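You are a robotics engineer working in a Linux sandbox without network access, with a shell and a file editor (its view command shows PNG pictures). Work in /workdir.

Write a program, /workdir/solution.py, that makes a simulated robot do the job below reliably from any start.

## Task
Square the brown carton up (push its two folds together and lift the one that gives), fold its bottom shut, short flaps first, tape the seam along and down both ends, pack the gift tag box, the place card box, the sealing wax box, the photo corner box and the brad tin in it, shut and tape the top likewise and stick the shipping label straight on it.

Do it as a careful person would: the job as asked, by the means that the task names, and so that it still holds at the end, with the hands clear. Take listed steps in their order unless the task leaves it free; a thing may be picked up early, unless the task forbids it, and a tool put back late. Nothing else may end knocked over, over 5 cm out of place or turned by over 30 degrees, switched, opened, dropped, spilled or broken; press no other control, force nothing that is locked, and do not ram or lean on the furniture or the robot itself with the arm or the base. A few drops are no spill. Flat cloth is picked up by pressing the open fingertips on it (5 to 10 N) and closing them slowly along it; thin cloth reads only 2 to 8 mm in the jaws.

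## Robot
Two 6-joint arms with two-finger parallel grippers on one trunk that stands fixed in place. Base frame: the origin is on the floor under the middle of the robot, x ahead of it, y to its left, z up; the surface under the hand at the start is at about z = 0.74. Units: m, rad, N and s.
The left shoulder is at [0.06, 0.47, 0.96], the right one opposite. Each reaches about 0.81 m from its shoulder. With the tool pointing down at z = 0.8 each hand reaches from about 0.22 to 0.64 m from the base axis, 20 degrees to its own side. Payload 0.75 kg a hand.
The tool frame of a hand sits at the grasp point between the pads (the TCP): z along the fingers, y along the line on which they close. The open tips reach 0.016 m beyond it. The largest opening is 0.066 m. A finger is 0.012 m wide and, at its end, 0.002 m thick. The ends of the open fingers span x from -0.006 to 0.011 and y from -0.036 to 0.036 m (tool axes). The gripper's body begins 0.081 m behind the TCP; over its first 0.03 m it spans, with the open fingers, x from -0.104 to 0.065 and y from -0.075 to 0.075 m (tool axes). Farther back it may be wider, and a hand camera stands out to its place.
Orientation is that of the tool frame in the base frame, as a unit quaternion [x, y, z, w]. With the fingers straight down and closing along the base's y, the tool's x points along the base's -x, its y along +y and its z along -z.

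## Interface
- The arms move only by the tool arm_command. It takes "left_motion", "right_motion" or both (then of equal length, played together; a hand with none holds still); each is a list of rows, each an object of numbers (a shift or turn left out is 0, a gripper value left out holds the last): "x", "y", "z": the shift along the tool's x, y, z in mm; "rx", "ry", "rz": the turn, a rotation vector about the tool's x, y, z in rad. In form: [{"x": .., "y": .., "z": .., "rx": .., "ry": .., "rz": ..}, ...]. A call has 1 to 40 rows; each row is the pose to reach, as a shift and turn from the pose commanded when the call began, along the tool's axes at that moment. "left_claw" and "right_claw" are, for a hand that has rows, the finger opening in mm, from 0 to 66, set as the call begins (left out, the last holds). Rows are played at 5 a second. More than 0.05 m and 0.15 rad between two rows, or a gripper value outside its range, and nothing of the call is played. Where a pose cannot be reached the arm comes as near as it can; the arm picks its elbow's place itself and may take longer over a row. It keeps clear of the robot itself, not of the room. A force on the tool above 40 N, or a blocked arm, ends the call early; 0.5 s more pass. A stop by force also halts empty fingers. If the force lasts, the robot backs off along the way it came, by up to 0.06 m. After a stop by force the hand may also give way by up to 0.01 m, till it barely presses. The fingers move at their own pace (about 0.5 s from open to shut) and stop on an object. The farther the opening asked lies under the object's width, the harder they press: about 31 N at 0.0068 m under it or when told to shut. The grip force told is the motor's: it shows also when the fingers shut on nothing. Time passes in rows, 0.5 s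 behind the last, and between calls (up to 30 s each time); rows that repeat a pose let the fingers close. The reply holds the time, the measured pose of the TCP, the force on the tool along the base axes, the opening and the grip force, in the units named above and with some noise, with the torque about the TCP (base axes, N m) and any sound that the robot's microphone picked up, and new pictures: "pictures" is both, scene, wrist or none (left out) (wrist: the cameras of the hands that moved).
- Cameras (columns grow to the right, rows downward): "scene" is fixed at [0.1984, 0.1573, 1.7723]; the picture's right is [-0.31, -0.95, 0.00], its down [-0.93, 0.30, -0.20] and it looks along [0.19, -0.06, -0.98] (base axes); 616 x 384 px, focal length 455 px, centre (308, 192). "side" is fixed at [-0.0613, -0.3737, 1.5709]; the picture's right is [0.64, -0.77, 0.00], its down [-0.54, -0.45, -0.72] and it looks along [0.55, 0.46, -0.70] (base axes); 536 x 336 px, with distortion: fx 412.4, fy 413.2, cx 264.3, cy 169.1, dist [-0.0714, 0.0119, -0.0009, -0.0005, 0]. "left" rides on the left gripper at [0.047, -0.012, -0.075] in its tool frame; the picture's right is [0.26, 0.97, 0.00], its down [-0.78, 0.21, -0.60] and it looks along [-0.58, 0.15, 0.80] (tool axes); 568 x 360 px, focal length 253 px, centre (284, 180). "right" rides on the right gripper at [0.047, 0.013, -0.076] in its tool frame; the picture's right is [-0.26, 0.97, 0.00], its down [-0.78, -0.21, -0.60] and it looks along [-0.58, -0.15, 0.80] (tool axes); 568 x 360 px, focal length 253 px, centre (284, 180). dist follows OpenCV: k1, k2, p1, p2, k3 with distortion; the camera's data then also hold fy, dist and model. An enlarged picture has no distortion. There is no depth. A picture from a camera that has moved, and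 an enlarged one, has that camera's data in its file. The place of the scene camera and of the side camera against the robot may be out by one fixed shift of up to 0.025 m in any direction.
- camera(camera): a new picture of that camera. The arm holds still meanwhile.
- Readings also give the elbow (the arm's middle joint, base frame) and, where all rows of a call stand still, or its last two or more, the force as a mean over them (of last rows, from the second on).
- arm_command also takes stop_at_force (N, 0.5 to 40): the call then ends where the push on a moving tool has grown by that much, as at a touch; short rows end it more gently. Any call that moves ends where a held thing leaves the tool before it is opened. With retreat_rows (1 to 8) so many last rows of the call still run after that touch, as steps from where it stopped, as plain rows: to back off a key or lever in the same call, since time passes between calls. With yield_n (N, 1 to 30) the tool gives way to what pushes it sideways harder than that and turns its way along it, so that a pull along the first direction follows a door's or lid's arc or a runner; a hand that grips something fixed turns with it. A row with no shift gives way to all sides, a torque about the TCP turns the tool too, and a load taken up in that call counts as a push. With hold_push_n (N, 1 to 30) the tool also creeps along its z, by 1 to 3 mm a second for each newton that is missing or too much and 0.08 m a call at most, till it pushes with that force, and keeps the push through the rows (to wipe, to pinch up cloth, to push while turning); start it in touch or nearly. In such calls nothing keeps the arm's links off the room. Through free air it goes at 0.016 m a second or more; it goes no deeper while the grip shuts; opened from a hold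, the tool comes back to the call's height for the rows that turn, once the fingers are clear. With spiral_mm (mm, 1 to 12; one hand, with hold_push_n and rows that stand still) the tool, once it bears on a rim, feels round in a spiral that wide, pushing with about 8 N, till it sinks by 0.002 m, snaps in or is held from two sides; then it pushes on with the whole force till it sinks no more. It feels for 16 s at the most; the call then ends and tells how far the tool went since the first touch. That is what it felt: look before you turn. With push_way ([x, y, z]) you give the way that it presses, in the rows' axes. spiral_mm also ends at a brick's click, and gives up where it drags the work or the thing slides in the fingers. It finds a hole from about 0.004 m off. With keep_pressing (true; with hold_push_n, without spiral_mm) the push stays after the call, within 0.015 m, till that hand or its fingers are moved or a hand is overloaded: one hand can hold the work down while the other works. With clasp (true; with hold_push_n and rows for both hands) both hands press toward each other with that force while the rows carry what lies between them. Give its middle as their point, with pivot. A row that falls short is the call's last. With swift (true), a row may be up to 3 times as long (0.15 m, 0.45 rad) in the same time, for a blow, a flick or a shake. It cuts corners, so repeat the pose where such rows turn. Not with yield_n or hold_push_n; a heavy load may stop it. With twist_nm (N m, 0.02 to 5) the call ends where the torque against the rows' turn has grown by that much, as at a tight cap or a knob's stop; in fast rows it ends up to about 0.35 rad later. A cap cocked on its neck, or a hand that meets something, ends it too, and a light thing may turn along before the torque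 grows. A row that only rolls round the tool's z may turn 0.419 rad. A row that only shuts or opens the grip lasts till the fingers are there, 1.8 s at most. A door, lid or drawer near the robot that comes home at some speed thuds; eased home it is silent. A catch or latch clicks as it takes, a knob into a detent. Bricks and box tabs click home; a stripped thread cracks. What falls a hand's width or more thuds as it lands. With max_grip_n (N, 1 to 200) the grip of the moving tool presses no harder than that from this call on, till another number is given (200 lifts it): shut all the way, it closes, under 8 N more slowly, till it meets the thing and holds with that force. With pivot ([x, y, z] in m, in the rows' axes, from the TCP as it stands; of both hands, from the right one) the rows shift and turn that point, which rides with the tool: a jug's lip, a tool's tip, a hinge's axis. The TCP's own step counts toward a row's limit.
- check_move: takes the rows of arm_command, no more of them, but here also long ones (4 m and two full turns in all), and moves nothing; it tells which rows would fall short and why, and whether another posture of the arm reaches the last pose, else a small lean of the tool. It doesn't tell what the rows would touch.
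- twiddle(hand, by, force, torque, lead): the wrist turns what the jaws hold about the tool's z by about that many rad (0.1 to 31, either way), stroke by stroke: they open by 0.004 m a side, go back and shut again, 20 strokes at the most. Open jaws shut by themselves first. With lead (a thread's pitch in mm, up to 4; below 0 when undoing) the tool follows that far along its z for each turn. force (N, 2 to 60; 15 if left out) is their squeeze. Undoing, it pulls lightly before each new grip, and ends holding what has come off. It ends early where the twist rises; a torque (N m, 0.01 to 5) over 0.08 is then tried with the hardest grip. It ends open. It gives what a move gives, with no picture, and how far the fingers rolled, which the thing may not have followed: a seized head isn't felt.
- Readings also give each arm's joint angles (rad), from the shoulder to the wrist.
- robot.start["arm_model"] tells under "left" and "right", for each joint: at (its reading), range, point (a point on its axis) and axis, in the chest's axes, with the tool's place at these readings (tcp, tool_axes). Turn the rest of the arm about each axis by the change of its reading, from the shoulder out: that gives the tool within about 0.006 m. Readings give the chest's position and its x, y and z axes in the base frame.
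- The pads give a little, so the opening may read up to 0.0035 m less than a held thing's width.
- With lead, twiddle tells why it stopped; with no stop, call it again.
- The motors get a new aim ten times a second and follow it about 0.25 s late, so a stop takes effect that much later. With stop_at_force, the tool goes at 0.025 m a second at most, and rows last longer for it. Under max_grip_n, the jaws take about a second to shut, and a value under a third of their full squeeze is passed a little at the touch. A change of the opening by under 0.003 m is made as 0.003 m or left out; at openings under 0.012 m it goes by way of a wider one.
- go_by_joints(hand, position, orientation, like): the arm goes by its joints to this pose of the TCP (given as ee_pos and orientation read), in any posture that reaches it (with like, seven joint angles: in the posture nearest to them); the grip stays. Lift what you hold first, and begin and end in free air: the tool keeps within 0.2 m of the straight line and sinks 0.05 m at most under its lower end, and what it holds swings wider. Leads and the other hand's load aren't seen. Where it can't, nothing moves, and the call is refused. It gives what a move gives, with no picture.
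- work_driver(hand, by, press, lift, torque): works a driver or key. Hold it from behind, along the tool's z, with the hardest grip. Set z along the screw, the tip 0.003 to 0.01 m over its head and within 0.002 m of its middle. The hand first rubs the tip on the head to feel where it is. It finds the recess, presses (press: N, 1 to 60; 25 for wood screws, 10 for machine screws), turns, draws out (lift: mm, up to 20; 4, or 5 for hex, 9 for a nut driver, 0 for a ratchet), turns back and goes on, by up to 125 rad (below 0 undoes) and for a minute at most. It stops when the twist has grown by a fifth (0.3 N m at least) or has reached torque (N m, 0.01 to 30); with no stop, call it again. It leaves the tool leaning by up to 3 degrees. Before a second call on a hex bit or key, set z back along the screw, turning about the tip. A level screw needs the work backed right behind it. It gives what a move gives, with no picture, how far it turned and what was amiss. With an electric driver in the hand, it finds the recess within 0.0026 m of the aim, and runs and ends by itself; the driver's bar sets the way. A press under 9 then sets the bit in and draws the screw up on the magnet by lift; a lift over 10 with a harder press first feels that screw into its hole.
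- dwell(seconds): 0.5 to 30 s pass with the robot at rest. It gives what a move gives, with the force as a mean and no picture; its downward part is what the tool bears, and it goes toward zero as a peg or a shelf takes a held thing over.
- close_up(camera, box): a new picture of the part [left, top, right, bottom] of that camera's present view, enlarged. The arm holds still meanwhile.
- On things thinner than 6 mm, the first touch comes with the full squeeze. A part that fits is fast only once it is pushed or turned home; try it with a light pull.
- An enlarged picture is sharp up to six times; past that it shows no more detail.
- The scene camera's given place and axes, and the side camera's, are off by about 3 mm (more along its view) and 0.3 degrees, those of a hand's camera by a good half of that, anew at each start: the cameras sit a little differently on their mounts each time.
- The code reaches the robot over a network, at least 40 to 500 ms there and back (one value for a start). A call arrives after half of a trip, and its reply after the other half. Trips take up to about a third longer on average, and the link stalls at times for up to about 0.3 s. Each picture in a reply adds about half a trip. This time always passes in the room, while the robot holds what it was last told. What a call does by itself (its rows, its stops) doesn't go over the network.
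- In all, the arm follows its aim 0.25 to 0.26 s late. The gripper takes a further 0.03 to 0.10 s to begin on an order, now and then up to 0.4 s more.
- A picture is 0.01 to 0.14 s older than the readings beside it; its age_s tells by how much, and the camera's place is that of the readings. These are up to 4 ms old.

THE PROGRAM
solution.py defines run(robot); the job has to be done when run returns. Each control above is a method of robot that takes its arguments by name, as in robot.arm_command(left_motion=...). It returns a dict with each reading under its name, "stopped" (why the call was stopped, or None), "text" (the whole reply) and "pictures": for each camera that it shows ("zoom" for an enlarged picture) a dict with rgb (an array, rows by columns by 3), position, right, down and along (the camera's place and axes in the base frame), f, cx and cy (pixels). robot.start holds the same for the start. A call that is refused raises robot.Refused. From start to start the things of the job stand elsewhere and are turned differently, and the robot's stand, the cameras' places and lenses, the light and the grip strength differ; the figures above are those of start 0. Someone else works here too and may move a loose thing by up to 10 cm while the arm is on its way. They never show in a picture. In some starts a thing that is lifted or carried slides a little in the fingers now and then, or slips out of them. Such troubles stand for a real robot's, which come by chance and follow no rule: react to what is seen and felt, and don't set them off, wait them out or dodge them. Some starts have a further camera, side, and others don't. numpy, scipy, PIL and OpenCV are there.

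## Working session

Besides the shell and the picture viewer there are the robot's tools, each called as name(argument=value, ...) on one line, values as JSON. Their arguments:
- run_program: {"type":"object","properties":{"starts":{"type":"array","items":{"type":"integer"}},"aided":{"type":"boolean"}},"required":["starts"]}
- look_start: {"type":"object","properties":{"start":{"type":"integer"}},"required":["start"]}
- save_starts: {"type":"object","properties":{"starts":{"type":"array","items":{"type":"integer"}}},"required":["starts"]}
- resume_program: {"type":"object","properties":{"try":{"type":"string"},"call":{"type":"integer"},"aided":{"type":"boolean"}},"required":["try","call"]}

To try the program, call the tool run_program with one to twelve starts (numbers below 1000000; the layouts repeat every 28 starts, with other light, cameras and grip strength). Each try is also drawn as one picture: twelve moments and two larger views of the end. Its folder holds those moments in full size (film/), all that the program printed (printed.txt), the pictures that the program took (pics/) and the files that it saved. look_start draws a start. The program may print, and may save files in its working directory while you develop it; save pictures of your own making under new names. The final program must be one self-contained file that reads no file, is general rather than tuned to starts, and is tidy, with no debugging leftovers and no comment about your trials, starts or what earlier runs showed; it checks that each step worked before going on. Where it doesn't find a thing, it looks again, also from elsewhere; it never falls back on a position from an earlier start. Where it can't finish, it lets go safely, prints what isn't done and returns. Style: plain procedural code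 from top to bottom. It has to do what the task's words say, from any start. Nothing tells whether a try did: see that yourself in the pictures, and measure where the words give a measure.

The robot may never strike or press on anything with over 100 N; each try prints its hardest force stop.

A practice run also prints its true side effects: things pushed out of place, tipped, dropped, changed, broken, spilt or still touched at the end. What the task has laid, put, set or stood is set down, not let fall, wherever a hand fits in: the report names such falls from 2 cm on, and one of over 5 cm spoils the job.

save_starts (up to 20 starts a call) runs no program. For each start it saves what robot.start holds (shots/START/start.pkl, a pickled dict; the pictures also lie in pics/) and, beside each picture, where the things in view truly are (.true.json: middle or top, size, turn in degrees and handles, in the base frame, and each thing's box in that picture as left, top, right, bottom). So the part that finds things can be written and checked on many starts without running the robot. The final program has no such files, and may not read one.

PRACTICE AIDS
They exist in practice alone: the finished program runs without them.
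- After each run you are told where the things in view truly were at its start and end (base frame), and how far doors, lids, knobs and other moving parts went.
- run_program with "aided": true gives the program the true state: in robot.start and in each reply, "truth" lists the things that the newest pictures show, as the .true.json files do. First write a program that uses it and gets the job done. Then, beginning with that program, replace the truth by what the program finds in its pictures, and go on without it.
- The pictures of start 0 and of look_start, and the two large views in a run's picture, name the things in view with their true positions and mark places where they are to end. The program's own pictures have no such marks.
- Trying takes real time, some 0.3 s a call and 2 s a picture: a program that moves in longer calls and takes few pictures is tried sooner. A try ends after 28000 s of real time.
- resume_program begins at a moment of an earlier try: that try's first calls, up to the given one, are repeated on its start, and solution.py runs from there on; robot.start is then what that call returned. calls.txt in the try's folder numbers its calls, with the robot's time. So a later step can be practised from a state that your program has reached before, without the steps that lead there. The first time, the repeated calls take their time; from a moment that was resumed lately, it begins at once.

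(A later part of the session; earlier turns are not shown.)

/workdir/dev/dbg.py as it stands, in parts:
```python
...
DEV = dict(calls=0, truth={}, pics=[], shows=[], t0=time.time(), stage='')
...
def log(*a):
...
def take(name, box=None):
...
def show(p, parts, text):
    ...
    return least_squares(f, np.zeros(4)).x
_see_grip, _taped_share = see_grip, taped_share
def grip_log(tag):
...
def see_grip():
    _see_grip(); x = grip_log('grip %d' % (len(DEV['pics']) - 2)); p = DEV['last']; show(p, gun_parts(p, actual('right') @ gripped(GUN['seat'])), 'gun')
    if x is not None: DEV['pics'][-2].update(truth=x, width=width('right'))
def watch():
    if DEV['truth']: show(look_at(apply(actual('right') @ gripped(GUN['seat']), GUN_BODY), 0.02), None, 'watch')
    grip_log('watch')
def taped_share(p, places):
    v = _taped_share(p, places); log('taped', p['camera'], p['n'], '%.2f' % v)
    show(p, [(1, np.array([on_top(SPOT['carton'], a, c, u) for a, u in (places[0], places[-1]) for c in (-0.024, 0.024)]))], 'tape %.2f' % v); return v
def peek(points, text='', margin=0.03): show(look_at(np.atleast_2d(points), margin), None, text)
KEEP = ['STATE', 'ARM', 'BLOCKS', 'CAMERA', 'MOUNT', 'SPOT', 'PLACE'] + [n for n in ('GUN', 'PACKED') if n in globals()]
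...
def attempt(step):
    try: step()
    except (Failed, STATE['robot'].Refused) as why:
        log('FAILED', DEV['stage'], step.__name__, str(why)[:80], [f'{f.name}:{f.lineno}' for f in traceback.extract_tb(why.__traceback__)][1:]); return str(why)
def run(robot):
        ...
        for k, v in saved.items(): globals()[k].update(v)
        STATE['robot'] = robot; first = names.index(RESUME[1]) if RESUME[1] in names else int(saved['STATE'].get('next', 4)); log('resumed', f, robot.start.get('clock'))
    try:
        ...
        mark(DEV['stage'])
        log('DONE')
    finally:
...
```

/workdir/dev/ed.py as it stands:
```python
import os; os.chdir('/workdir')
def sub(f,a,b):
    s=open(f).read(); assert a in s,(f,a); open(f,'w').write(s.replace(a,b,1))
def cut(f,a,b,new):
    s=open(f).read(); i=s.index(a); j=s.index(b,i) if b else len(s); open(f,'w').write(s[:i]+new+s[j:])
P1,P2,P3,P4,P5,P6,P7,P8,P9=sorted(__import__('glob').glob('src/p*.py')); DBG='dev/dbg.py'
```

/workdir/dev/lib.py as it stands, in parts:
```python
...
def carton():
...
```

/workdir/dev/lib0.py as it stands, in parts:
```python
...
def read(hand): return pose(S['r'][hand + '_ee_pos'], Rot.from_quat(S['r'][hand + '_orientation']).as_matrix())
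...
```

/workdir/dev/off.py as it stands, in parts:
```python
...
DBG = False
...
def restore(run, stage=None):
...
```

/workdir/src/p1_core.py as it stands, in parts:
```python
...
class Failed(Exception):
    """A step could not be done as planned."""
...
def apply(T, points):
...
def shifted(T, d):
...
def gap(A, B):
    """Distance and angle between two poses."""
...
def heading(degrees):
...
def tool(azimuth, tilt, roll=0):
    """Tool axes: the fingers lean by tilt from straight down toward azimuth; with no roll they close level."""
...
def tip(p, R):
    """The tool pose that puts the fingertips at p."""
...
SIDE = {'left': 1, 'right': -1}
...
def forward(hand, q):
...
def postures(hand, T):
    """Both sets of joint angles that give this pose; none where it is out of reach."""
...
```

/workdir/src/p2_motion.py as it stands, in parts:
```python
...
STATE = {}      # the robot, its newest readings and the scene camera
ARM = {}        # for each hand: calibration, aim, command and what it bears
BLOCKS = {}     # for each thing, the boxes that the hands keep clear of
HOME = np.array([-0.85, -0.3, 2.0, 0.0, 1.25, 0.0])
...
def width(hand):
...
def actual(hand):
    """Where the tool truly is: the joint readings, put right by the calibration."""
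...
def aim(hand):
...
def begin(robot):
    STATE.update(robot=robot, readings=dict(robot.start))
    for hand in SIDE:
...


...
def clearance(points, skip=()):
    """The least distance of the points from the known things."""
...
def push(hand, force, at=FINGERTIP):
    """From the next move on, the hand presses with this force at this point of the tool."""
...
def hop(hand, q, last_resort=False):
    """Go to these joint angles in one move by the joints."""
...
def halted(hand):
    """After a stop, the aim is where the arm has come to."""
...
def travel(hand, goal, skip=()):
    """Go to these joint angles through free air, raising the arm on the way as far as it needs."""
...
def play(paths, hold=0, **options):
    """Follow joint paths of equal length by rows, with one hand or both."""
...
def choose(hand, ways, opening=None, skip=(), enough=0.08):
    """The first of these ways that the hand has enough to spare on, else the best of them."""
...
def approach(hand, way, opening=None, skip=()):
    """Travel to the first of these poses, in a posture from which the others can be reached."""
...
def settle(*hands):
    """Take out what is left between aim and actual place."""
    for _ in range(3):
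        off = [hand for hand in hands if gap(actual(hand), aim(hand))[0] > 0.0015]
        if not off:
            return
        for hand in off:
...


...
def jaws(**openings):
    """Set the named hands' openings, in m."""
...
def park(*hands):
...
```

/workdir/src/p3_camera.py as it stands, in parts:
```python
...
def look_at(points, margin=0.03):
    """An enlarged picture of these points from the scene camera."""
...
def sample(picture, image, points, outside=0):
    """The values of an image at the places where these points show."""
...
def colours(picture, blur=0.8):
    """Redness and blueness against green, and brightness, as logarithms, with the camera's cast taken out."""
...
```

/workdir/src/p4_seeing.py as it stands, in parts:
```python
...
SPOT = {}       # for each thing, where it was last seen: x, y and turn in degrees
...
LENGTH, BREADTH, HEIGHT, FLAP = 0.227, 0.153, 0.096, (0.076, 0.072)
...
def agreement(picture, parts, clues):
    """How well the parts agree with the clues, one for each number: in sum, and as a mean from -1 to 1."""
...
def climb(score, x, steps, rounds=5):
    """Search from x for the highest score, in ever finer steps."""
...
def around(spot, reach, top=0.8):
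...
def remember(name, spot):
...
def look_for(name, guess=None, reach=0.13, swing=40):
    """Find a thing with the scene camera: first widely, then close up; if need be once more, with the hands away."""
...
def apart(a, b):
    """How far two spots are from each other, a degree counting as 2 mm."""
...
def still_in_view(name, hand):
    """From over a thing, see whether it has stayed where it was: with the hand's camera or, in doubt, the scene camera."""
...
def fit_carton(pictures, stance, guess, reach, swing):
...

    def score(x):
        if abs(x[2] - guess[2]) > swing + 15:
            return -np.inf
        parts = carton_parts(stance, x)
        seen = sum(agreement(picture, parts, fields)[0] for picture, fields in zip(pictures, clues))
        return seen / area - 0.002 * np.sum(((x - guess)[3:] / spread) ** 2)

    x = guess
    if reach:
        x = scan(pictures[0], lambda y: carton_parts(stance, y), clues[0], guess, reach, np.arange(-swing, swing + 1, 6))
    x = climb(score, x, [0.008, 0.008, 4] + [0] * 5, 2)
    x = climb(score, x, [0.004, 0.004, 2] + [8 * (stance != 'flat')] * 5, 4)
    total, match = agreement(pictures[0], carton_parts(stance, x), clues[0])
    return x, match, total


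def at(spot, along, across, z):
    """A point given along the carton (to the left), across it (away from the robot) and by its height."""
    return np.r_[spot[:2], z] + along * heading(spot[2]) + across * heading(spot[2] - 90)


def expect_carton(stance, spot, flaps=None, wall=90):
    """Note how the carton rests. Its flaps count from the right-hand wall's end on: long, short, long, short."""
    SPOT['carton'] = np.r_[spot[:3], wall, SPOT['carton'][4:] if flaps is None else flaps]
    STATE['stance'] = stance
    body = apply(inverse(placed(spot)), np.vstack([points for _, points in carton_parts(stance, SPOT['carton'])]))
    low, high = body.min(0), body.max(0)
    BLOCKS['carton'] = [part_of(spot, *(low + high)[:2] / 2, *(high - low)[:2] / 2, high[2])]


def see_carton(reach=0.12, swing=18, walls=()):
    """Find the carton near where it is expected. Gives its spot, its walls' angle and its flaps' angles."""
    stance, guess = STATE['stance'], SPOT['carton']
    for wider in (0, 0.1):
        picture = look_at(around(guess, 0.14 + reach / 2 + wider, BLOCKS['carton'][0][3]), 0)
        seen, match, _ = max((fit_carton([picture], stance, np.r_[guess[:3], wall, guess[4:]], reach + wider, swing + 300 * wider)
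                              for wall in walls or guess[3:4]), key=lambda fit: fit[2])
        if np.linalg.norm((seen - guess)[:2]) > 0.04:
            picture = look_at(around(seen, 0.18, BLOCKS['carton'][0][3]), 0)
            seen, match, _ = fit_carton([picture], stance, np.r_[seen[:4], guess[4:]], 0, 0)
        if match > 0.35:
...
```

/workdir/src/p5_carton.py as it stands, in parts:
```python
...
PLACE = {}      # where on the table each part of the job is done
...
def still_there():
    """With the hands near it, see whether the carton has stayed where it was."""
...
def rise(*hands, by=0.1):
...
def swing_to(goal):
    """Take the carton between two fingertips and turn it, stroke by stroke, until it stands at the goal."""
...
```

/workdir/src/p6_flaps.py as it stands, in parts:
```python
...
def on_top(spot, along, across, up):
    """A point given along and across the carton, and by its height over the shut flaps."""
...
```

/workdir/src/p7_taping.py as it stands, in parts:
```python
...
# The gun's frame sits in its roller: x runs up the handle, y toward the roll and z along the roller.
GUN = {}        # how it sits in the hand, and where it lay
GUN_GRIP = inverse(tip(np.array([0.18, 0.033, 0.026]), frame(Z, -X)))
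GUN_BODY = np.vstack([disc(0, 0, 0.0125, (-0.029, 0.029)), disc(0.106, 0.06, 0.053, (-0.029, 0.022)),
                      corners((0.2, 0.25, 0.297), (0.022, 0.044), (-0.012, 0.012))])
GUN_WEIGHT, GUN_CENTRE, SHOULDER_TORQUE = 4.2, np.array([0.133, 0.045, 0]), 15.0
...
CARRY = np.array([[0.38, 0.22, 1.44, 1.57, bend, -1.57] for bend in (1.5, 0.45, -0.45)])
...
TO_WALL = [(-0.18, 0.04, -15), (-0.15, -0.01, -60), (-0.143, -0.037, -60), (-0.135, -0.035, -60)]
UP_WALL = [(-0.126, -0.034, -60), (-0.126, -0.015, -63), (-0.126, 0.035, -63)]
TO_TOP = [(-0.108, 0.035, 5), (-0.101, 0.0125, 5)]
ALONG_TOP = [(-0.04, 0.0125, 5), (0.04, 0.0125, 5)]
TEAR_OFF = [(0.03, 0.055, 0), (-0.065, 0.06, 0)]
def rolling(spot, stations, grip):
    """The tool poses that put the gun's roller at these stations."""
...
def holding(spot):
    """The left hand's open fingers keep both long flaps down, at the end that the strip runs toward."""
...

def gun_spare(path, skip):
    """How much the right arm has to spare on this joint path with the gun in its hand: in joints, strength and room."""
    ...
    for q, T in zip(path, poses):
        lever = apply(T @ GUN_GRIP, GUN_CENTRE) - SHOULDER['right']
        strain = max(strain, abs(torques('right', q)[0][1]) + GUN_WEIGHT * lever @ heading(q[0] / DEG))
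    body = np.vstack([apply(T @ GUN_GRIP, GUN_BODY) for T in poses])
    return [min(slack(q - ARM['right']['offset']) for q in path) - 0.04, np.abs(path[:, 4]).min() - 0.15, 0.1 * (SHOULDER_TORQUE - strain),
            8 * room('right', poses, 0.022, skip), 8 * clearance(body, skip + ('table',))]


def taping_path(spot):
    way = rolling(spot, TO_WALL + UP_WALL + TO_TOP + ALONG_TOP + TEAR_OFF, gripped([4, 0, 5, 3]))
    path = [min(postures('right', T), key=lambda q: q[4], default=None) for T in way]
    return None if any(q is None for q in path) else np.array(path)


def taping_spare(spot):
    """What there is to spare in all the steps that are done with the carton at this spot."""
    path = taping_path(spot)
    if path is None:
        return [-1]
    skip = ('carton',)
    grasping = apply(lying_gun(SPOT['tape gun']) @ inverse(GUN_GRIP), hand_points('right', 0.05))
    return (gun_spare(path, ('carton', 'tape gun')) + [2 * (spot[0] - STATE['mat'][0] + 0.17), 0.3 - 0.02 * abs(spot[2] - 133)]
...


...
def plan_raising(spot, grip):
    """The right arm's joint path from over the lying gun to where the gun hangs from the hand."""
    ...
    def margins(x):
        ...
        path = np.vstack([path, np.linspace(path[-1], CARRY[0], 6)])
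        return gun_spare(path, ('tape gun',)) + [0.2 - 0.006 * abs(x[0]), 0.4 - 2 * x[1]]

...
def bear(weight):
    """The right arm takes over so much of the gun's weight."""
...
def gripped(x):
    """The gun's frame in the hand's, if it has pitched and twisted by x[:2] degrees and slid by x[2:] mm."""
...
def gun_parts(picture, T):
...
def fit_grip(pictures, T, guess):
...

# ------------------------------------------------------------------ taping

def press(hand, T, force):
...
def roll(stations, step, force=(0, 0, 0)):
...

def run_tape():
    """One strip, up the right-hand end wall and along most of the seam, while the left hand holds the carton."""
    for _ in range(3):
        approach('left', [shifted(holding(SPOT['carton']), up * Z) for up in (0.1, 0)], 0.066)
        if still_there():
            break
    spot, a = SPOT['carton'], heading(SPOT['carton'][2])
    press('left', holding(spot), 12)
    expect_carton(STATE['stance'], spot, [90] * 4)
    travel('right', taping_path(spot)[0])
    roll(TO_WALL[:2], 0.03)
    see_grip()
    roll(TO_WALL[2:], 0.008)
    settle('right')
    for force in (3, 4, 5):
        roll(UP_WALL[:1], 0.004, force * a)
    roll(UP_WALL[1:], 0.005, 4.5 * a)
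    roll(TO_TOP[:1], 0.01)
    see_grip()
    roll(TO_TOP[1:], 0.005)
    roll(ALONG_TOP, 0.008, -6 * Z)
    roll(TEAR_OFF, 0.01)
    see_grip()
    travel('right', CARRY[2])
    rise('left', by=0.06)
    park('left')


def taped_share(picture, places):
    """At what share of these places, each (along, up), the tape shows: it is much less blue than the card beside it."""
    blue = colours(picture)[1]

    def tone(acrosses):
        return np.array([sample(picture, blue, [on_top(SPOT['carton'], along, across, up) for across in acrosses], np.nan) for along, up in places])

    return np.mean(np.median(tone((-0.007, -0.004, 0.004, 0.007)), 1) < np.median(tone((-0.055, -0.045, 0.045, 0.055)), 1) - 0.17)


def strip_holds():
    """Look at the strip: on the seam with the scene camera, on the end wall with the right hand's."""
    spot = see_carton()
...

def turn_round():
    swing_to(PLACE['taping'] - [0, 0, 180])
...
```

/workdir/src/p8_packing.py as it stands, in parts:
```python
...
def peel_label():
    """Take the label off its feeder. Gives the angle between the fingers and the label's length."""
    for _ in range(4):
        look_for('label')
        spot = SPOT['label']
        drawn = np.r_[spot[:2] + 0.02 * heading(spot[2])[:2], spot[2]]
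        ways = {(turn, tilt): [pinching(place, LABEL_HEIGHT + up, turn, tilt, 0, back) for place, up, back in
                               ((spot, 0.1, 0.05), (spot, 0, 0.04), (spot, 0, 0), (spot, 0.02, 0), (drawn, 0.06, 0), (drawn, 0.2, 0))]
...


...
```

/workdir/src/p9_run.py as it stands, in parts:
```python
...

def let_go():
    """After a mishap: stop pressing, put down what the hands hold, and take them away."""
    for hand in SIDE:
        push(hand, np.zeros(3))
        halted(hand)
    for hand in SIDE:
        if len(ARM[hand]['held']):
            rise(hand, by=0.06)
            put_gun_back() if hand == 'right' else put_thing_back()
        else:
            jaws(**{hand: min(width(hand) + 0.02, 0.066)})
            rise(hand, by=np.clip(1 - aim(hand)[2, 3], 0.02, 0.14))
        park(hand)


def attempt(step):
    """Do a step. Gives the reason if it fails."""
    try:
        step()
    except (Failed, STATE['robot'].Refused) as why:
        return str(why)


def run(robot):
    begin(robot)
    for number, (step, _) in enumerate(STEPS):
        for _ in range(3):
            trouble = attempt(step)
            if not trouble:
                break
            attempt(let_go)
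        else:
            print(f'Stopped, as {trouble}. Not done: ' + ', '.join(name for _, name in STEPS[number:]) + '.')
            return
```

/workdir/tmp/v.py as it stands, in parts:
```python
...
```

```bash
cd /workdir; cat > tmp/e.py <<'EOF'
exec(open('/workdir/dev/ed.py').read())
sub(P7, "GUN = {}        # how it sits in the hand, and where it lay", "GUN = dict(runs=0)      # how it sits in the hand, where it belongs, and how often the strip in hand has been run")
sub(P7, "def gun_spare(path, skip):", "def gun_spare(path, skip, grip=GUN_GRIP):")
sub(P7, "lever = apply(T @ GUN_GRIP, GUN_CENTRE)", "lever = apply(T @ grip, GUN_CENTRE)")
sub(P7, "body = np.vstack([apply(T @ GUN_GRIP, GUN_BODY) for T in poses])", "body, skip = np.vstack([apply(T @ grip, GUN_BODY) for T in poses]), skip + ('table',)")
sub(P7, "8 * clearance(body, skip + ('table',))]", "8 * clearance(body, skip)]")
sub(P7, "return gun_spare(path, ('tape gun',)) +", "return gun_spare(path, ('tape gun',), grip) +")
cut(P7, "    def score(x):\n        seen = sum(agreement(picture, gun_parts", "# ------------------------------------------------------------------ taping", '''    def score(x):
        seen = sum(agreement(picture, gun_parts(picture, T @ gripped(x)), fields)[0] for picture, fields in zip(pictures, clues))
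        return seen - 0.002 * np.sum(np.minimum(((x - [guess[0], 0, guess[2], guess[3]]) / [15, 1.5, 10, 4]) ** 2, [25, 400, 25, 25]))

    slid = max((guess + [pitch, 0, along, out] for pitch in (-12, 0, 12) for along in (0, 30, 60, 90) for out in (0, 16, 32)), key=score)
    x = max((climb(score, start, [4, 1, 4, 2], 2) for start in (guess, guess + [10, 0, 0, 0], slid)), key=score)
    return minimize(lambda y: -score(y), x, method='Nelder-Mead', options=dict(initial_simplex=x + 2 * np.eye(5, 4), maxfev=150)).x


def see_grip():
    """See how the gun sits in the hand. Tells whether that is still as before."""
    T, before = actual('right'), GUN['seat']
    if not 0.012 < width('right') < 0.032:
        bear(0)
        raise Failed('the tape gun has left the hand')
    GUN['seat'] = fit_grip([take('right'), look_at(apply(T @ gripped(before), GUN_BODY), 0.06)], T, before) * [1, 0, 1, 1]
    bear(GUN_WEIGHT)
    return np.abs(GUN['seat'] - before).max() < 8


def check_grip():
    see_grip()
    if (np.abs(GUN['seat']) > [14, 1, 28, 16]).any():
        raise Failed('the tape gun has slid in the hand')


def look_for_gun():
    """If the gun has been moved since the hand left it, it belongs where it lies now."""
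    look_for('tape gun')
    if 'place' not in GUN or 'left at' in GUN and apart(SPOT['tape gun'], GUN['left at']) > 0.02:
        GUN['place'] = SPOT['tape gun']
    GUN['left at'] = SPOT['tape gun']


def pick_gun():
    for _ in range(5):
        look_for_gun()
        over, down, *up, away = plan_raising(SPOT['tape gun'], GUN_GRIP)
        travel('right', over)
        jaws(right=0.05)
        if still_in_view('tape gun', 'right'):
            del GUN['left at']
            play({'right': down})
            settle('right')
            jaws(right=0)
            if 0.018 < width('right') < 0.027:
                break
            jaws(right=0.05)
            play({'right': np.vstack([down[::-1], over])})
        park('right')
    else:
        raise Failed('the tape gun could not be picked up')
    GUN['seat'] = np.array([0., 0, 4, 2])
    del BLOCKS['tape gun']
    bear(3)
    play({'right': np.vstack(up)})
    bear(GUN_WEIGHT)
    play({'right': away})
    check_grip()
    for q in CARRY:
        hop('right', q)
    check_grip()


def put_gun_back():
    """Lay the gun down where it belongs, however it now sits in the hand."""
    if ARM['right']['q'][4] < 0:
        travel('right', CARRY[2])
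        hop('right', CARRY[1])
        hop('right', CARRY[0])
    see_grip()
    for _ in range(3):
        over, down, *up, away = plan_raising(GUN['place'], gripped(GUN['seat']))
        hop('right', away[-1])
        if see_grip():
            break
        rise('right', by=0.06)
    play({'right': away[::-1]})
    bear(3)
    play({'right': np.vstack([down[-1], *up])[::-1]})
    bear(0)
    jaws(right=0.05)
    play({'right': np.vstack([down[::-1], over])})
    remember('tape gun', GUN['place'])
    park('right')
    look_for_gun()


''')
cut(P7, "def run_tape():", "def turn_round():", '''def run_tape():
    """One strip, up the right-hand end wall and along most of the seam, while the left hand holds the carton."""
    approach('left', [shifted(holding(SPOT['carton']), up * Z) for up in (0.1, 0)], 0.066)
    if not still_there():
        raise Failed('the carton has been moved')
    spot, a = SPOT['carton'], heading(SPOT['carton'][2])
    press('left', holding(spot), 12)
    expect_carton(STATE['stance'], spot, [90] * 4)
    travel('right', taping_path(spot)[0])
    roll(TO_WALL[:2], 0.03)
    check_grip()
    GUN['runs'] += 1
    roll(TO_WALL[2:], 0.008)
    settle('right')
    for force in (3, 4, 5):
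        roll(UP_WALL[:1], 0.004, force * a)
    roll(UP_WALL[1:], 0.005, 4.5 * a)
    roll(TO_TOP[:1], 0.01)
    see_grip()
    roll(TO_TOP[1:], 0.005)
    roll(ALONG_TOP, 0.008, -6 * Z)
    roll(TEAR_OFF, 0.01)
    see_grip()
    travel('right', CARRY[2])
    rise('left', by=0.06)
    park('left')


def taped(picture, places):
    """Whether tape shows at these places, each (along, up), on either side of the middle: it is much less blue than the card."""
    blue = colours(picture)[1]

    def tones(acrosses):
        return np.array([sample(picture, blue, [on_top(SPOT['carton'], along, across, up) for across in acrosses], np.nan) for along, up in places])

    card = np.median(tones((-0.055, -0.045, 0.045, 0.055)), 1)
    return np.array([tones(side * np.array([0.004, 0.008, 0.012, 0.016])).min(1) < card - 0.13 for side in (1, -1)])


def strip_holds():
    """Look at the strip: on the seam with the scene camera, on the end wall with the right hand's."""
    spot = see_carton()
    seam = taped(look_at(around(spot, 0.13, 0.91), 0), [(along, 0) for along in np.arange(-0.105, 0.02, 0.01)])
    views = [[tip(on_top(spot, 0.0003 * turn - 0.16, -0.0007 * turn, 0.03), tool(spot[2] - turn, tilt))]
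             for turn in (0, 25, 50) for tilt in (25, 10)]
    approach('right', choose('right', views, 0.066), 0.066)
    wall = taped(take('right'), [(-LENGTH / 2, up) for up in np.arange(-0.032, -0.007, 0.004)])
    park('right')
    return seam.all(0).mean() > 0.9 and wall.any(0).mean() > 0.8


def lay_strip():
    while not (GUN['runs'] and strip_holds()):
        if GUN['runs'] == 3:
            STATE['doubts'].append('a strip of tape does not seem to hold')
            break
        if apart(see_carton(), PLACE['taping']) > 0.03:
            swing_to(PLACE['taping'])
        pick_gun()
        run_tape()
        put_gun_back()
    for _ in range(3):
        look_for_gun()
        if apart(SPOT['tape gun'], GUN['place']) < 0.04:
            break
        pick_gun()
        put_gun_back()
    GUN['runs'] = 0


''')
sub(P7, """    way = rolling(spot, TO_WALL + UP_WALL + TO_TOP + ALONG_TOP + TEAR_OFF, gripped([4, 0, 5, 3]))
    path = [min(postures('right', T), key=lambda q: q[4], default=None) for T in way]
    return None if any(q is None for q in path) else np.array(path)
""", """    way = rolling(spot, TO_WALL + UP_WALL + TO_TOP + ALONG_TOP + TEAR_OFF, gripped([4, 0, 5, 3]))
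    found = [postures('right', T) for T in way]
    if not all(found):
        raise Failed('the seam is out of reach')
    return np.array([min(both, key=lambda q: q[4]) for both in found])
""")
sub(P7, """    path = taping_path(spot)
    if path is None:
        return [-1]
""", """    try:
        path = taping_path(spot)
    except Failed:
        return [-1]
""")
sub(P2, "STATE.update(robot=robot, readings=dict(robot.start))", "STATE.update(robot=robot, readings=dict(robot.start), doubts=[])")
cut(P9, "def let_go():", "", '''def let_go():
    """After a mishap: stop pressing, put down what the hands hold, and take them away."""
    for hand in SIDE:
        push(hand, np.zeros(3))
        halted(hand)
    for hand in 'right', 'left':
        if len(ARM[hand]['held']):
            rise(hand, by=0.06)
            put_gun_back() if hand == 'right' else put_thing_back()
        elif gap(aim(hand), forward(hand, HOME))[0] > 0.05:
            jaws(**{hand: min(width(hand) + 0.02, 0.066)})
            rise(hand, by=np.clip(1 - aim(hand)[2, 3], 0.02, 0.14))
        park(hand)


def attempt(step):
    """Do a step. Gives the reason if it fails."""
    try:
        step()
    except Exception as why:
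        return str(why) or type(why).__name__


def run(robot):
    begin(robot)
    for number, (step, _) in enumerate(STEPS):
        for _ in range(6):
            trouble = attempt(step)
            if not trouble:
                break
            for _ in range(3):
                if not attempt(let_go):
                    break
        else:
            print(f'Stopped, as {trouble}. Not done: ' + ', '.join(name for _, name in STEPS[number:]) + '.')
            break
    for doubt in STATE['doubts']:
        print(f'Perhaps not done: {doubt}.')
''')
sub(DBG, """_see_grip, _taped_share = see_grip, taped_share""", """_see_grip, _taped = see_grip, taped""")
sub(DBG, """    _see_grip(); x = grip_log""", """    r = _see_grip(); x = grip_log""")
sub(DBG, """width=width('right'))
def watch""", """width=width('right'))
    return r
def watch""")
cut(DBG, "def taped_share(p, places):", "def peek", '''def taped(p, places):
    v = _taped(p, places); log('taped', p['camera'], p['n'], v.mean(1))
    show(p, [(1, np.array([on_top(SPOT['carton'], a, c, u) for a, u in (places[0], places[-1]) for c in (-0.024, 0.024)]))], 'tape %s' % v.mean(1)); return v
''')
sub(DBG, "except (Failed, STATE['robot'].Refused) as why:\n        log('FAILED', DEV['stage'], step.__name__, str(why)[:80],", "except Exception as why:\n        log('FAILED', DEV['stage'], step.__name__, type(why).__name__, str(why)[:80],")
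sub(DBG, """            for _ in range(3):
                if not attempt(step): break
                attempt(let_go)
            else: return""", """            for _ in range(4):
                if not attempt(step): break
                for _ in range(3):
                    if not attempt(let_go): break
            else: return""")
sub(DBG, "STATE['robot'] = robot; first =", "STATE['robot'] = robot; STATE.setdefault('doubts', []); STATE['readings'].update(robot.start); first =")
sub(DBG, "log('DONE')", "log('DONE', STATE['doubts'])")
EOF
python3 tmp/e.py
cat > tmp/extra.py <<'EOF'
def experiment():
    GUN['seat']=np.array([3.2,0,4.7,0.7]); BLOCKS.pop('tape gun',None); GUN.pop('left at'); bear(GUN_WEIGHT)
    halted('right'); halted('left')
    attempt(let_go)
    log(SPOT['tape gun'], GUN['place'])
EOF
./mk 110_start1 lay_strip2
cat > tmp/q2.py <<'EOF'
exec(open('/workdir/dev/off.py').read())
for run in ('110_start0','110_start1','110_start2'):
    P=restore(run); STATE['readings']={}
    for i,p in enumerate(P):
        if 'truth' in p:
            t=time.time(); x=fit_grip([p,P[i+1]],p['tools']['right'],np.array([0.,0,4,2])); print(run,i,np.round(x,1),np.round(p['truth'],1),'%.1f'%(time.time()-t))
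EOF
python3 tmp/q2.py
```

```text
 450 MARK lay_strip2 call 232 real 246
110_start0 41 [-3.   0.3  2.   0.7] [-0.5  0.3 -1.9  5.2] 0.3
110_start0 43 [-2.2 -0.1  0.4 -0.3] [-1.2  0.7  1.8  5. ] 0.3
110_start0 45 [-3.1  0.3  1.3  0.6] [-2.1  1.   2.   5.5] 0.3
110_start0 62 [-3.4  0.1  1.5  1.2] [-1.2  0.7 -3.2  5.5] 0.3
110_start0 64 [-2.4 -0.1  0.6  1.7] [-1.3  0.5  1.4  5.3] 0.3
110_start0 66 [-4.1  0.   0.6  0.5] [-2.4  0.7  1.2  5.5] 0.3
110_start0 77 [-4.   0.3  2.1  1.6] [-1.8  0.1 -2.1  5.2] 0.3
110_start0 79 [-3.6 -0.4  2.6  0.2] [-1.8  0.3  3.9  5.2] 0.3
110_start0 81 [-4.4 -0.1  1.5  0.2] [-3.3  0.4  2.4  5.4] 0.3
110_start0 92 [-4.3  0.6  3.4  1.8] [-1.7  0.7 -2.1  6.4] 0.3
110_start0 94 [-1.9 -0.6 -0.3  1.8] [-2.1  0.3  2.4  5.2] 0.3
110_start0 96 [-3.6 -0.   1.6  0.3] [-2.1  0.1  2.   5.5] 0.3
110_start0 107 [-3.5  0.3  2.1  1.7] [-1.6  1.2 -3.5  5.6] 0.3
110_start0 109 [-1.2 -1.  -0.6  1.7] [-1.5  0.3  2.1  5.3] 0.3
110_start0 111 [-3.  -0.   1.1 -0.1] [-1.7  0.1  2.2  5.5] 0.3
110_start0 122 [-3.4  0.5  3.2  1.1] [-1.4  0.6 -1.7  5.2] 0.3
110_start0 124 [-1.2 -0.  -1.   1.6] [-1.   0.5  2.5  5.3] 0.3
110_start0 126 [-3.3 -0.3  2.1  0.2] [-1.8  0.3  3.4  5.7] 0.3
110_start0 137 [-3.8  0.3  2.3  1.8] [-1.7  0.8 -1.5  5.3] 0.3
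110_start0 139 [-3.3  0.1  2.7  0.3] [-1.7  0.6  3.3  5.1] 0.3
110_start0 141 [-4.7  0.2  2.   0.1] [-3.   0.4  2.9  5.1] 0.3
110_start0 152 [-3.9  0.3  2.3  1.6] [-2.6  0.6 -2.2  5.1] 0.3
110_start0 154 [-3.7 -0.3  1.   0.9] [-2.4  0.3  2.   5.5] 0.3
110_start0 156 [-4.6  0.1  1.3  1.2] [-3.5  0.5  2.4  5.6] 0.3
110_start0 167 [-4.2 -0.   3.1  1.8] [-2.2  0.4 -0.6  5.4] 0.3
110_start0 169 [-3.9 -0.6  2.2  0.4] [-1.8 -0.4  3.1  6.2] 0.3
110_start0 171 [-4.  -0.2  1.9  0.2] [-2.6  0.3  3.1  5.2] 0.3
110_start0 182 [-2.8  0.1  0.1  2.3] [-1.6  0.5 -3.2  5.5] 0.3
110_start0 184 [-3.2  0.2 -0.  -0.3] [-1.3 -0.   0.9  5.6] 0.3
110_start0 186 [-4.   0.2  0.   0.8] [-2.6  0.7  0.9  5.6] 0.3
110_start1 36 [2.6 0.6 7.5 1.2] [3.1 0.  7.8 1. ] 0.3
110_start1 38 [ 1.8 -0.1  7.8 -0.1] [ 3.3 -0.6  6.9  1.1] 0.3
110_start1 40 [ 1.7 -0.3  7.1  0.4] [2.  0.  6.9 1.4] 0.3
110_start1 57 [0.3 0.5 1.2 1.7] [0.7 0.5 1.3 1.9] 0.3
110_start1 59 [ 4.4 -0.4  3.9  0.4] [ 3.5 -0.6  4.7  1. ] 0.2
110_start1 61 [ 3.4 -0.2  4.6  1.1] [3.6 0.  4.8 1. ] 0.3
110_start1 71 [-3.8  0.8  3.   1.5] [-2.7  0.2  3.6  2.4] 0.3
110_start1 73 [-3.3 -0.2  2.8  1.3] [-2.7 -0.4  2.6  1.7] 0.3
110_start2 42 [-15.2   0.7   4.6  38.1] [-14.6  -0.1   6.   41.9] 0.4
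110_start2 44 [-14.1   0.    3.9  38.1] [-13.6  -0.2   7.   42.5] 0.4
110_start2 46 [-13.7  -0.3   3.7  38.1] [-13.4  -0.4   6.7  42.6] 0.4
110_start2 63 [-10.6   0.7  13.2  27. ] [-10.    1.   14.4  31.3] 0.3
110_start2 65 [-10.6  -1.   13.   27.3] [-10.4  -1.1  15.6  31.5] 0.4
110_start2 67 [-10.3  -0.7  13.4  27.7] [-9.8 -0.5 15.4 32.7] 0.3
110_start2 113 [-2.4  0.6  2.9  1.9] [-1.5  0.7  4.7  6.2] 0.2
110_start2 115 [ 0.6 -0.3  5.8  2. ] [ 1.5 -0.8  7.2  7. ] 0.3
110_start2 117 [ 0.  -0.   5.8  1.7] [ 0.5 -0.1  7.4  6.5] 0.2
110_start2 136 [-1.1  1.1  1.7  1.8] [-0.5  0.2  2.8  5.4] 0.3
110_start2 138 [-0.5 -0.2  1.8  2.5] [-0.1 -0.1  3.3  6.5] 0.3
110_start2 140 [-1.1  0.6  0.8  2.2] [-0.9  0.1  1.9  6.7] 0.3
```

resume_program(try="110_start1", call=285, aided=true)

```text
start 1: the program crashed; ended at 576 s after 14 calls; force stops 0; side effects: none; picture: runs/112_start1/film.png
truly, at the start (base frame, m): brown carton middle [0.418, 0.033, 0.742], turned -77.0 degrees; gift tag box middle [0.518, 0.333, 0.759], turned -92.0 degrees; brown carton inside top [0.377, 0.023, 0.818], turned -77.0 degrees; place card box middle [0.52, 0.243, 0.76], turned -86.0 degrees; sealing wax box middle [0.383, 0.33, 0.757], turned -86.0 degrees; photo corner box middle [0.41, 0.241, 0.758], turned -92.0 degrees; brad tin middle [0.33, 0.239, 0.756], turned -89.0 degrees; shipping label middle [0.352, -0.47, 0.815], turned -78.0 degrees; brown carton back bottom flap middle [0.368, -0.133, 0.751], turned to 0.0 degrees (shut 90.0, open 0.0); brown carton front bottom flap middle [0.334, 0.013, 0.742], turned to 0.0 degrees (shut 90.0, open 0.0); brown carton left bottom flap middle [0.33, 0.048, 0.748], turned to 0.0 degrees (shut 90.0, open 0.0);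 order tray middle [0.434, 0.286, 0.745], turned -89.0 degrees; brown carton back wall middle [0.452, -0.113, 0.751], turned to 178.0 degrees (shut 90.0, open 0.0); brown carton left wall middle [0.41, 0.067, 0.748], turned to 2.0 degrees (shut 90.0, open 0.0); brown carton back top flap middle [0.536, -0.094, 0.751], turned to 0.0 degrees (shut 90.0, open 0.0); brown carton left top flap middle [0.491, 0.086, 0.748], turned to 0.0 degrees (shut 90.0, open 0.0)
truly, at the end (base frame, m): brown carton middle [0.44, 0.023, 0.864], turned 141.0 degrees; gift tag box middle [0.518, 0.333, 0.759], turned -92.0 degrees; brown carton inside top [0.391, -0.037, 0.906], turned 141.0 degrees; place card box middle [0.52, 0.243, 0.76], turned -86.0 degrees; sealing wax box middle [0.383, 0.33, 0.757], turned -86.0 degrees; photo corner box middle [0.41, 0.241, 0.758], turned -92.0 degrees; brad tin middle [0.33, 0.239, 0.756], turned -89.0 degrees; shipping label middle [0.352, -0.47, 0.815], turned -78.0 degrees; label feeder middle [0.377, -0.465, 0.777], turned -78.0 degrees; checked napkin middle [0.609, -0.634, 0.76], its own corners [[0.537, -0.585, 0.741], [0.578, -0.693, 0.741], [0.577, -0.67, 0.778], [0.665, -0.513, 0.743]], 22% lying open
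truly, parts that move: brown carton back bottom flap turns from 90 (shut) to 0 (open) degrees: 0 at the start, 0 to 90.7 on the way, 90.7 at the end; brown carton front bottom flap turns from 90 (shut) to 0 (open) degrees: 0 at the start, 0 to 90.7 on the way, 90.7 at the end; brown carton left bottom flap turns from 90 (shut) to 0 (open) degrees: 0 at the start, 0 to 103.9 on the way, 103.9 at the end; brown carton back wall turns from 90 (shut) to 0 (open) degrees: 178 at the start, 92.6 to 178 on the way, 92.6 at the end; brown carton left wall turns from 90 (shut) to 0 (open) degrees: 2 at the start, 2 to 87.4 on the way, 87.4 at the end; brown carton back top flap turns from 90 (shut) to 0 (open) degrees: 0 at the start, 0 to 1.1 on the way, 1.1 at the end; brown carton left top flap turns from 90 (shut) to 0 (open) degrees: 0 at the start, 0 to 0 on the way, -0 at the end
Traceback (most recent call last):
  File "solution.py", line 2133, in run
    if 'experiment' in globals(): return experiment()
                                         ~~~~~~~~~~^^
  File "solution.py", line 2153, in experiment
    log(SPOT['tape gun'], GUN['place'])
    ~~~^^^^^^^^^^^^^^^^^^^^^^^^^^^^^^^^
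  File "solution.py", line 2050, in log
    if a[0] in ('FAILED', 'DONE'): print(*a)
       ^^^^^^^^^^^^^^^^^^^^^^^^^^
ValueError: The truth value of an array with more than one element is ambiguous. Use a.any() or a.all()
```

```bash
cd /workdir; cat runs/112_start1/log.txt | cut -c1-200; sed -i "s/if a\[0\] in ('FAILED', 'DONE')/if str(a[0]) in ('FAILED', 'DONE')/" dev/dbg.py; rm tmp/extra.py
cat > tmp/q3.py <<'EOF'
exec(open('/workdir/dev/off.py').read())
import re
for run,st in (('110_start0','lay_strip2'),('110_start1','lay_strip2'),('110_start2','lay_strip2'),('110_start2','lay_strip4')):
    P=restore(run,st); 
    for l in open(f'/workdir/runs/{run}/log.txt'):
        m=re.search(r'taped (\w+) (\d+) ([\d.]+)',l)
        if not m: continue
        p=P[int(m[2])]
        if (p['stage'] in('lay_strip3','lay_strip4'))!=(st=='lay_strip4'): continue
        SPOT['carton']=p['spots']['carton']
        pl=[(a,0) for a in np.arange(-0.105,0.02,0.01)] if m[1]=='scene' else [(-LENGTH/2,u) for u in np.arange(-0.032,-0.007,0.004)]
        v=taped(p,pl); print(run,m[1],m[2],m[3],'new',v.all(0).mean() if m[1]=='scene' else v.any(0).mean(), '| untaped', taped(p,[(a,0) for a in (0.075,0.085,0.095,0.105)]).mean(1) if m[1]=='scene' and p['stage'] in ('lay_strip','lay_strip3') else '')
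EOF
python3 tmp/q3.py
```

```text
 551 resumed /workdir/runs/110_start1/marks/00449.5_lay_strip2.pkl 550.7
 552 grip 0 F27 seat [ 7.7 -0.   4.2  1.5] w21.8 roller [-238  192  -18] true [6.2 0.6 5.3 1.9] [-241  196  -18]
 557 grip 2 F27 seat [ 6.3 -0.   5.7  2.4] w21.8 roller [-212  212  -84] true [ 6.  -0.3  6.3  3.2] [-213  211  -85]
 575 tape gun scene 4 [ 515 -288] -3.2 m0.95
 575 tape gun scene 5 [ 514 -288] -3.2 m0.97
 575 [ 0.514 -0.288 -3.25 ] [ 0.508 -0.282  1.75 ]
110_start0 scene 50 1.00 new 1.0 | untaped [0. 0.]
110_start0 right 51 1.00 new 1.0 | untaped 
110_start0 scene 71 1.00 new 1.0 | untaped 
110_start0 right 72 0.43 new 1.0 | untaped 
110_start0 scene 86 1.00 new 1.0 | untaped 
110_start0 right 87 0.43 new 1.0 | untaped 
110_start0 scene 101 1.00 new 1.0 | untaped 
110_start0 right 102 0.57 new 1.0 | untaped 
110_start0 scene 116 1.00 new 1.0 | untaped 
110_start0 right 117 0.43 new 1.0 | untaped 
110_start0 scene 131 1.00 new 1.0 | untaped 
110_start0 right 132 0.57 new 1.0 | untaped 
110_start0 scene 146 1.00 new 1.0 | untaped 
110_start0 right 147 0.57 new 1.0 | untaped 
110_start0 scene 161 1.00 new 1.0 | untaped 
110_start0 right 162 0.57 new 1.0 | untaped 
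110_start0 scene 176 1.00 new 1.0 | untaped 
110_start0 right 177 0.57 new 1.0 | untaped 
110_start0 scene 191 1.00 new 1.0 | untaped 
110_start0 right 192 0.57 new 1.0 | untaped 
110_start1 scene 45 1.00 new 1.0 | untaped [0. 0.]
110_start1 right 46 1.00 new 1.0 | untaped 
110_start2 scene 51 1.00 new 1.0 | untaped [0. 0.]
110_start2 right 52 1.00 new 1.0 | untaped 
110_start2 scene 72 1.00 new 1.0 | untaped 
110_start2 right 73 1.00 new 1.0 | untaped 
110_start2 scene 122 1.00 new 1.0 | untaped [0. 0.]
110_start2 right 123 1.00 new 1.0 | untaped 
110_start2 scene 145 1.00 new 1.0 | untaped 
110_start2 right 146 1.00 new 1.0 | untaped 
```

```bash
cd /workdir; tail -16 runs/112_start1/calls.txt | head -8; tail -5 runs/111_start1/calls.txt; head -3 runs/112_start1/moves.txt; python3 tmp/v.py 112_start1 0,1 2 520 2>&1 | tail -1; python3 - <<'EOF'
import pickle,cv2,numpy as np
P=pickle.load(open('/workdir/runs/112_start1/pics.pkl','rb'))
ims=[cv2.resize(cv2.imdecode(p['jpg'],1)[...,::-1],(520,325)) for p in P[:2]]
import glob
f=sorted(glob.glob('/workdir/runs/112_start1/film/*.png')); print(f)
ims.append(cv2.resize(cv2.imread(f[-4]),(520,325)))
cv2.imwrite('/workdir/tmp/a.png',np.hstack(ims))
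EOF
```

```text
284 549.1 s go_by_joints
285 550.7 s go_by_joints
286 552.1 s arm_command
287 552.4 s camera
288 552.9 s close_up
289 557.4 s go_by_joints
290 557.7 s camera
291 558.2 s close_up
284 549.1 s go_by_joints
285 550.7 s go_by_joints
286 551.0 s camera
287 551.5 s close_up
288 552.0 s camera
 552.1 233 r [ 422 -298 1066] err [-1.8 -0.7 10.7] push [0. 0. 0.] F [  2.   2. -10.] w21.8
 560.5 239 r [ 354 -302  945] err [1.7 1.2 3.5] push [0. 0. 0.] F [ 2. -0.  1.] w21.8
 567.3 240 r [ 432 -311  743] err [1.1 2.3 2. ] push [0. 0. 0.] F [-9. -3.  4.] w21.8
IndexError: list index out of range
['/workdir/runs/112_start1/film/00_549s.png', '/workdir/runs/112_start1/film/01_549s.png', '/workdir/runs/112_start1/film/02_549s.png', '/workdir/runs/112_start1/film/03_549s.png', '/workdir/runs/112_start1/film/04_549s.png', '/workdir/runs/112_start1/film/05_549s.png', '/workdir/runs/112_start1/film/06_576s.png', '/workdir/runs/112_start1/film/07_576s.png', '/workdir/runs/112_start1/film/08_576s.png', '/workdir/runs/112_start1/film/09_576s.png', '/workdir/runs/112_start1/film/10_576s.png', '/workdir/runs/112_start1/film/11_576s.png']
```

View /workdir/tmp/a.png

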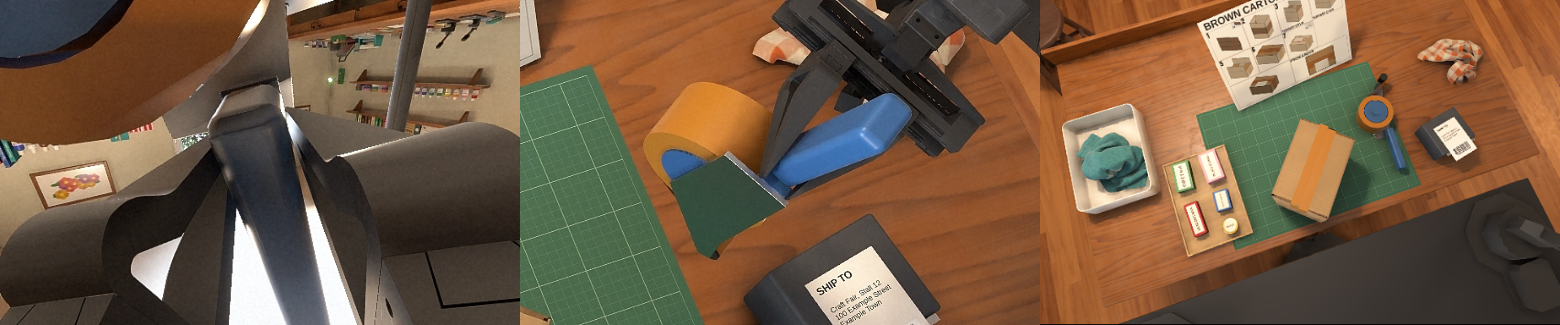

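```bash
cd /workdir; cat > sm <<'EOF'
#!/usr/bin/env python3
"./sm runprefix : notable lines of each try"
import sys,glob,re
for d in sorted(glob.glob(f'/workdir/runs/{sys.argv[1]}*'), key=lambda d:(d.split('_')[0],int(d.split('start')[-1]))):
    try: L=open(d+'/log.txt').read().split('\n')
    except Exception: continue
    stage=''; out=[]; marks=[]; n=0
    for l in L:
        m=re.search(r'MARK (\w+) call (\d+)',l)
        if m: stage=m[1]; marks.append((stage,int(l.split()[0]),m[2])); continue
        g=re.search(r'seat \[([^\]]*)\]',l)
        bad=('FAILED' in l or 'DONE' in l or 'thud' in l or 'NOTE' in l or ('STOP' in l and ('held thing' not in l or not stage.startswith('fold_shut')))
             or (g and any(abs(float(v))>t for v,t in zip(g[1].split(),(10,9,16,10)))) or ('taped' in l and not re.search(r'\[1\. +1\.\]',l)))
        if bad: out.append(f'   {stage}@{marks[-1][2] if marks else 0}: '+re.sub(r"; the commanded.{0,25}|\(the re\w*|arm_command |stopped ","",l.strip())[:int(sys.argv[2]) if len(sys.argv)>2 else 170])
    print(d.split('/')[-1], ' '.join(f'{b[1]-a[1]}' for a,b in zip(marks,marks[1:])), '->',stage)
    print('\n'.join(out[:10]+['   ...']*(len(out)>10)))
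EOF
chmod +x sm; ./mk
```

```text
(no output)
```

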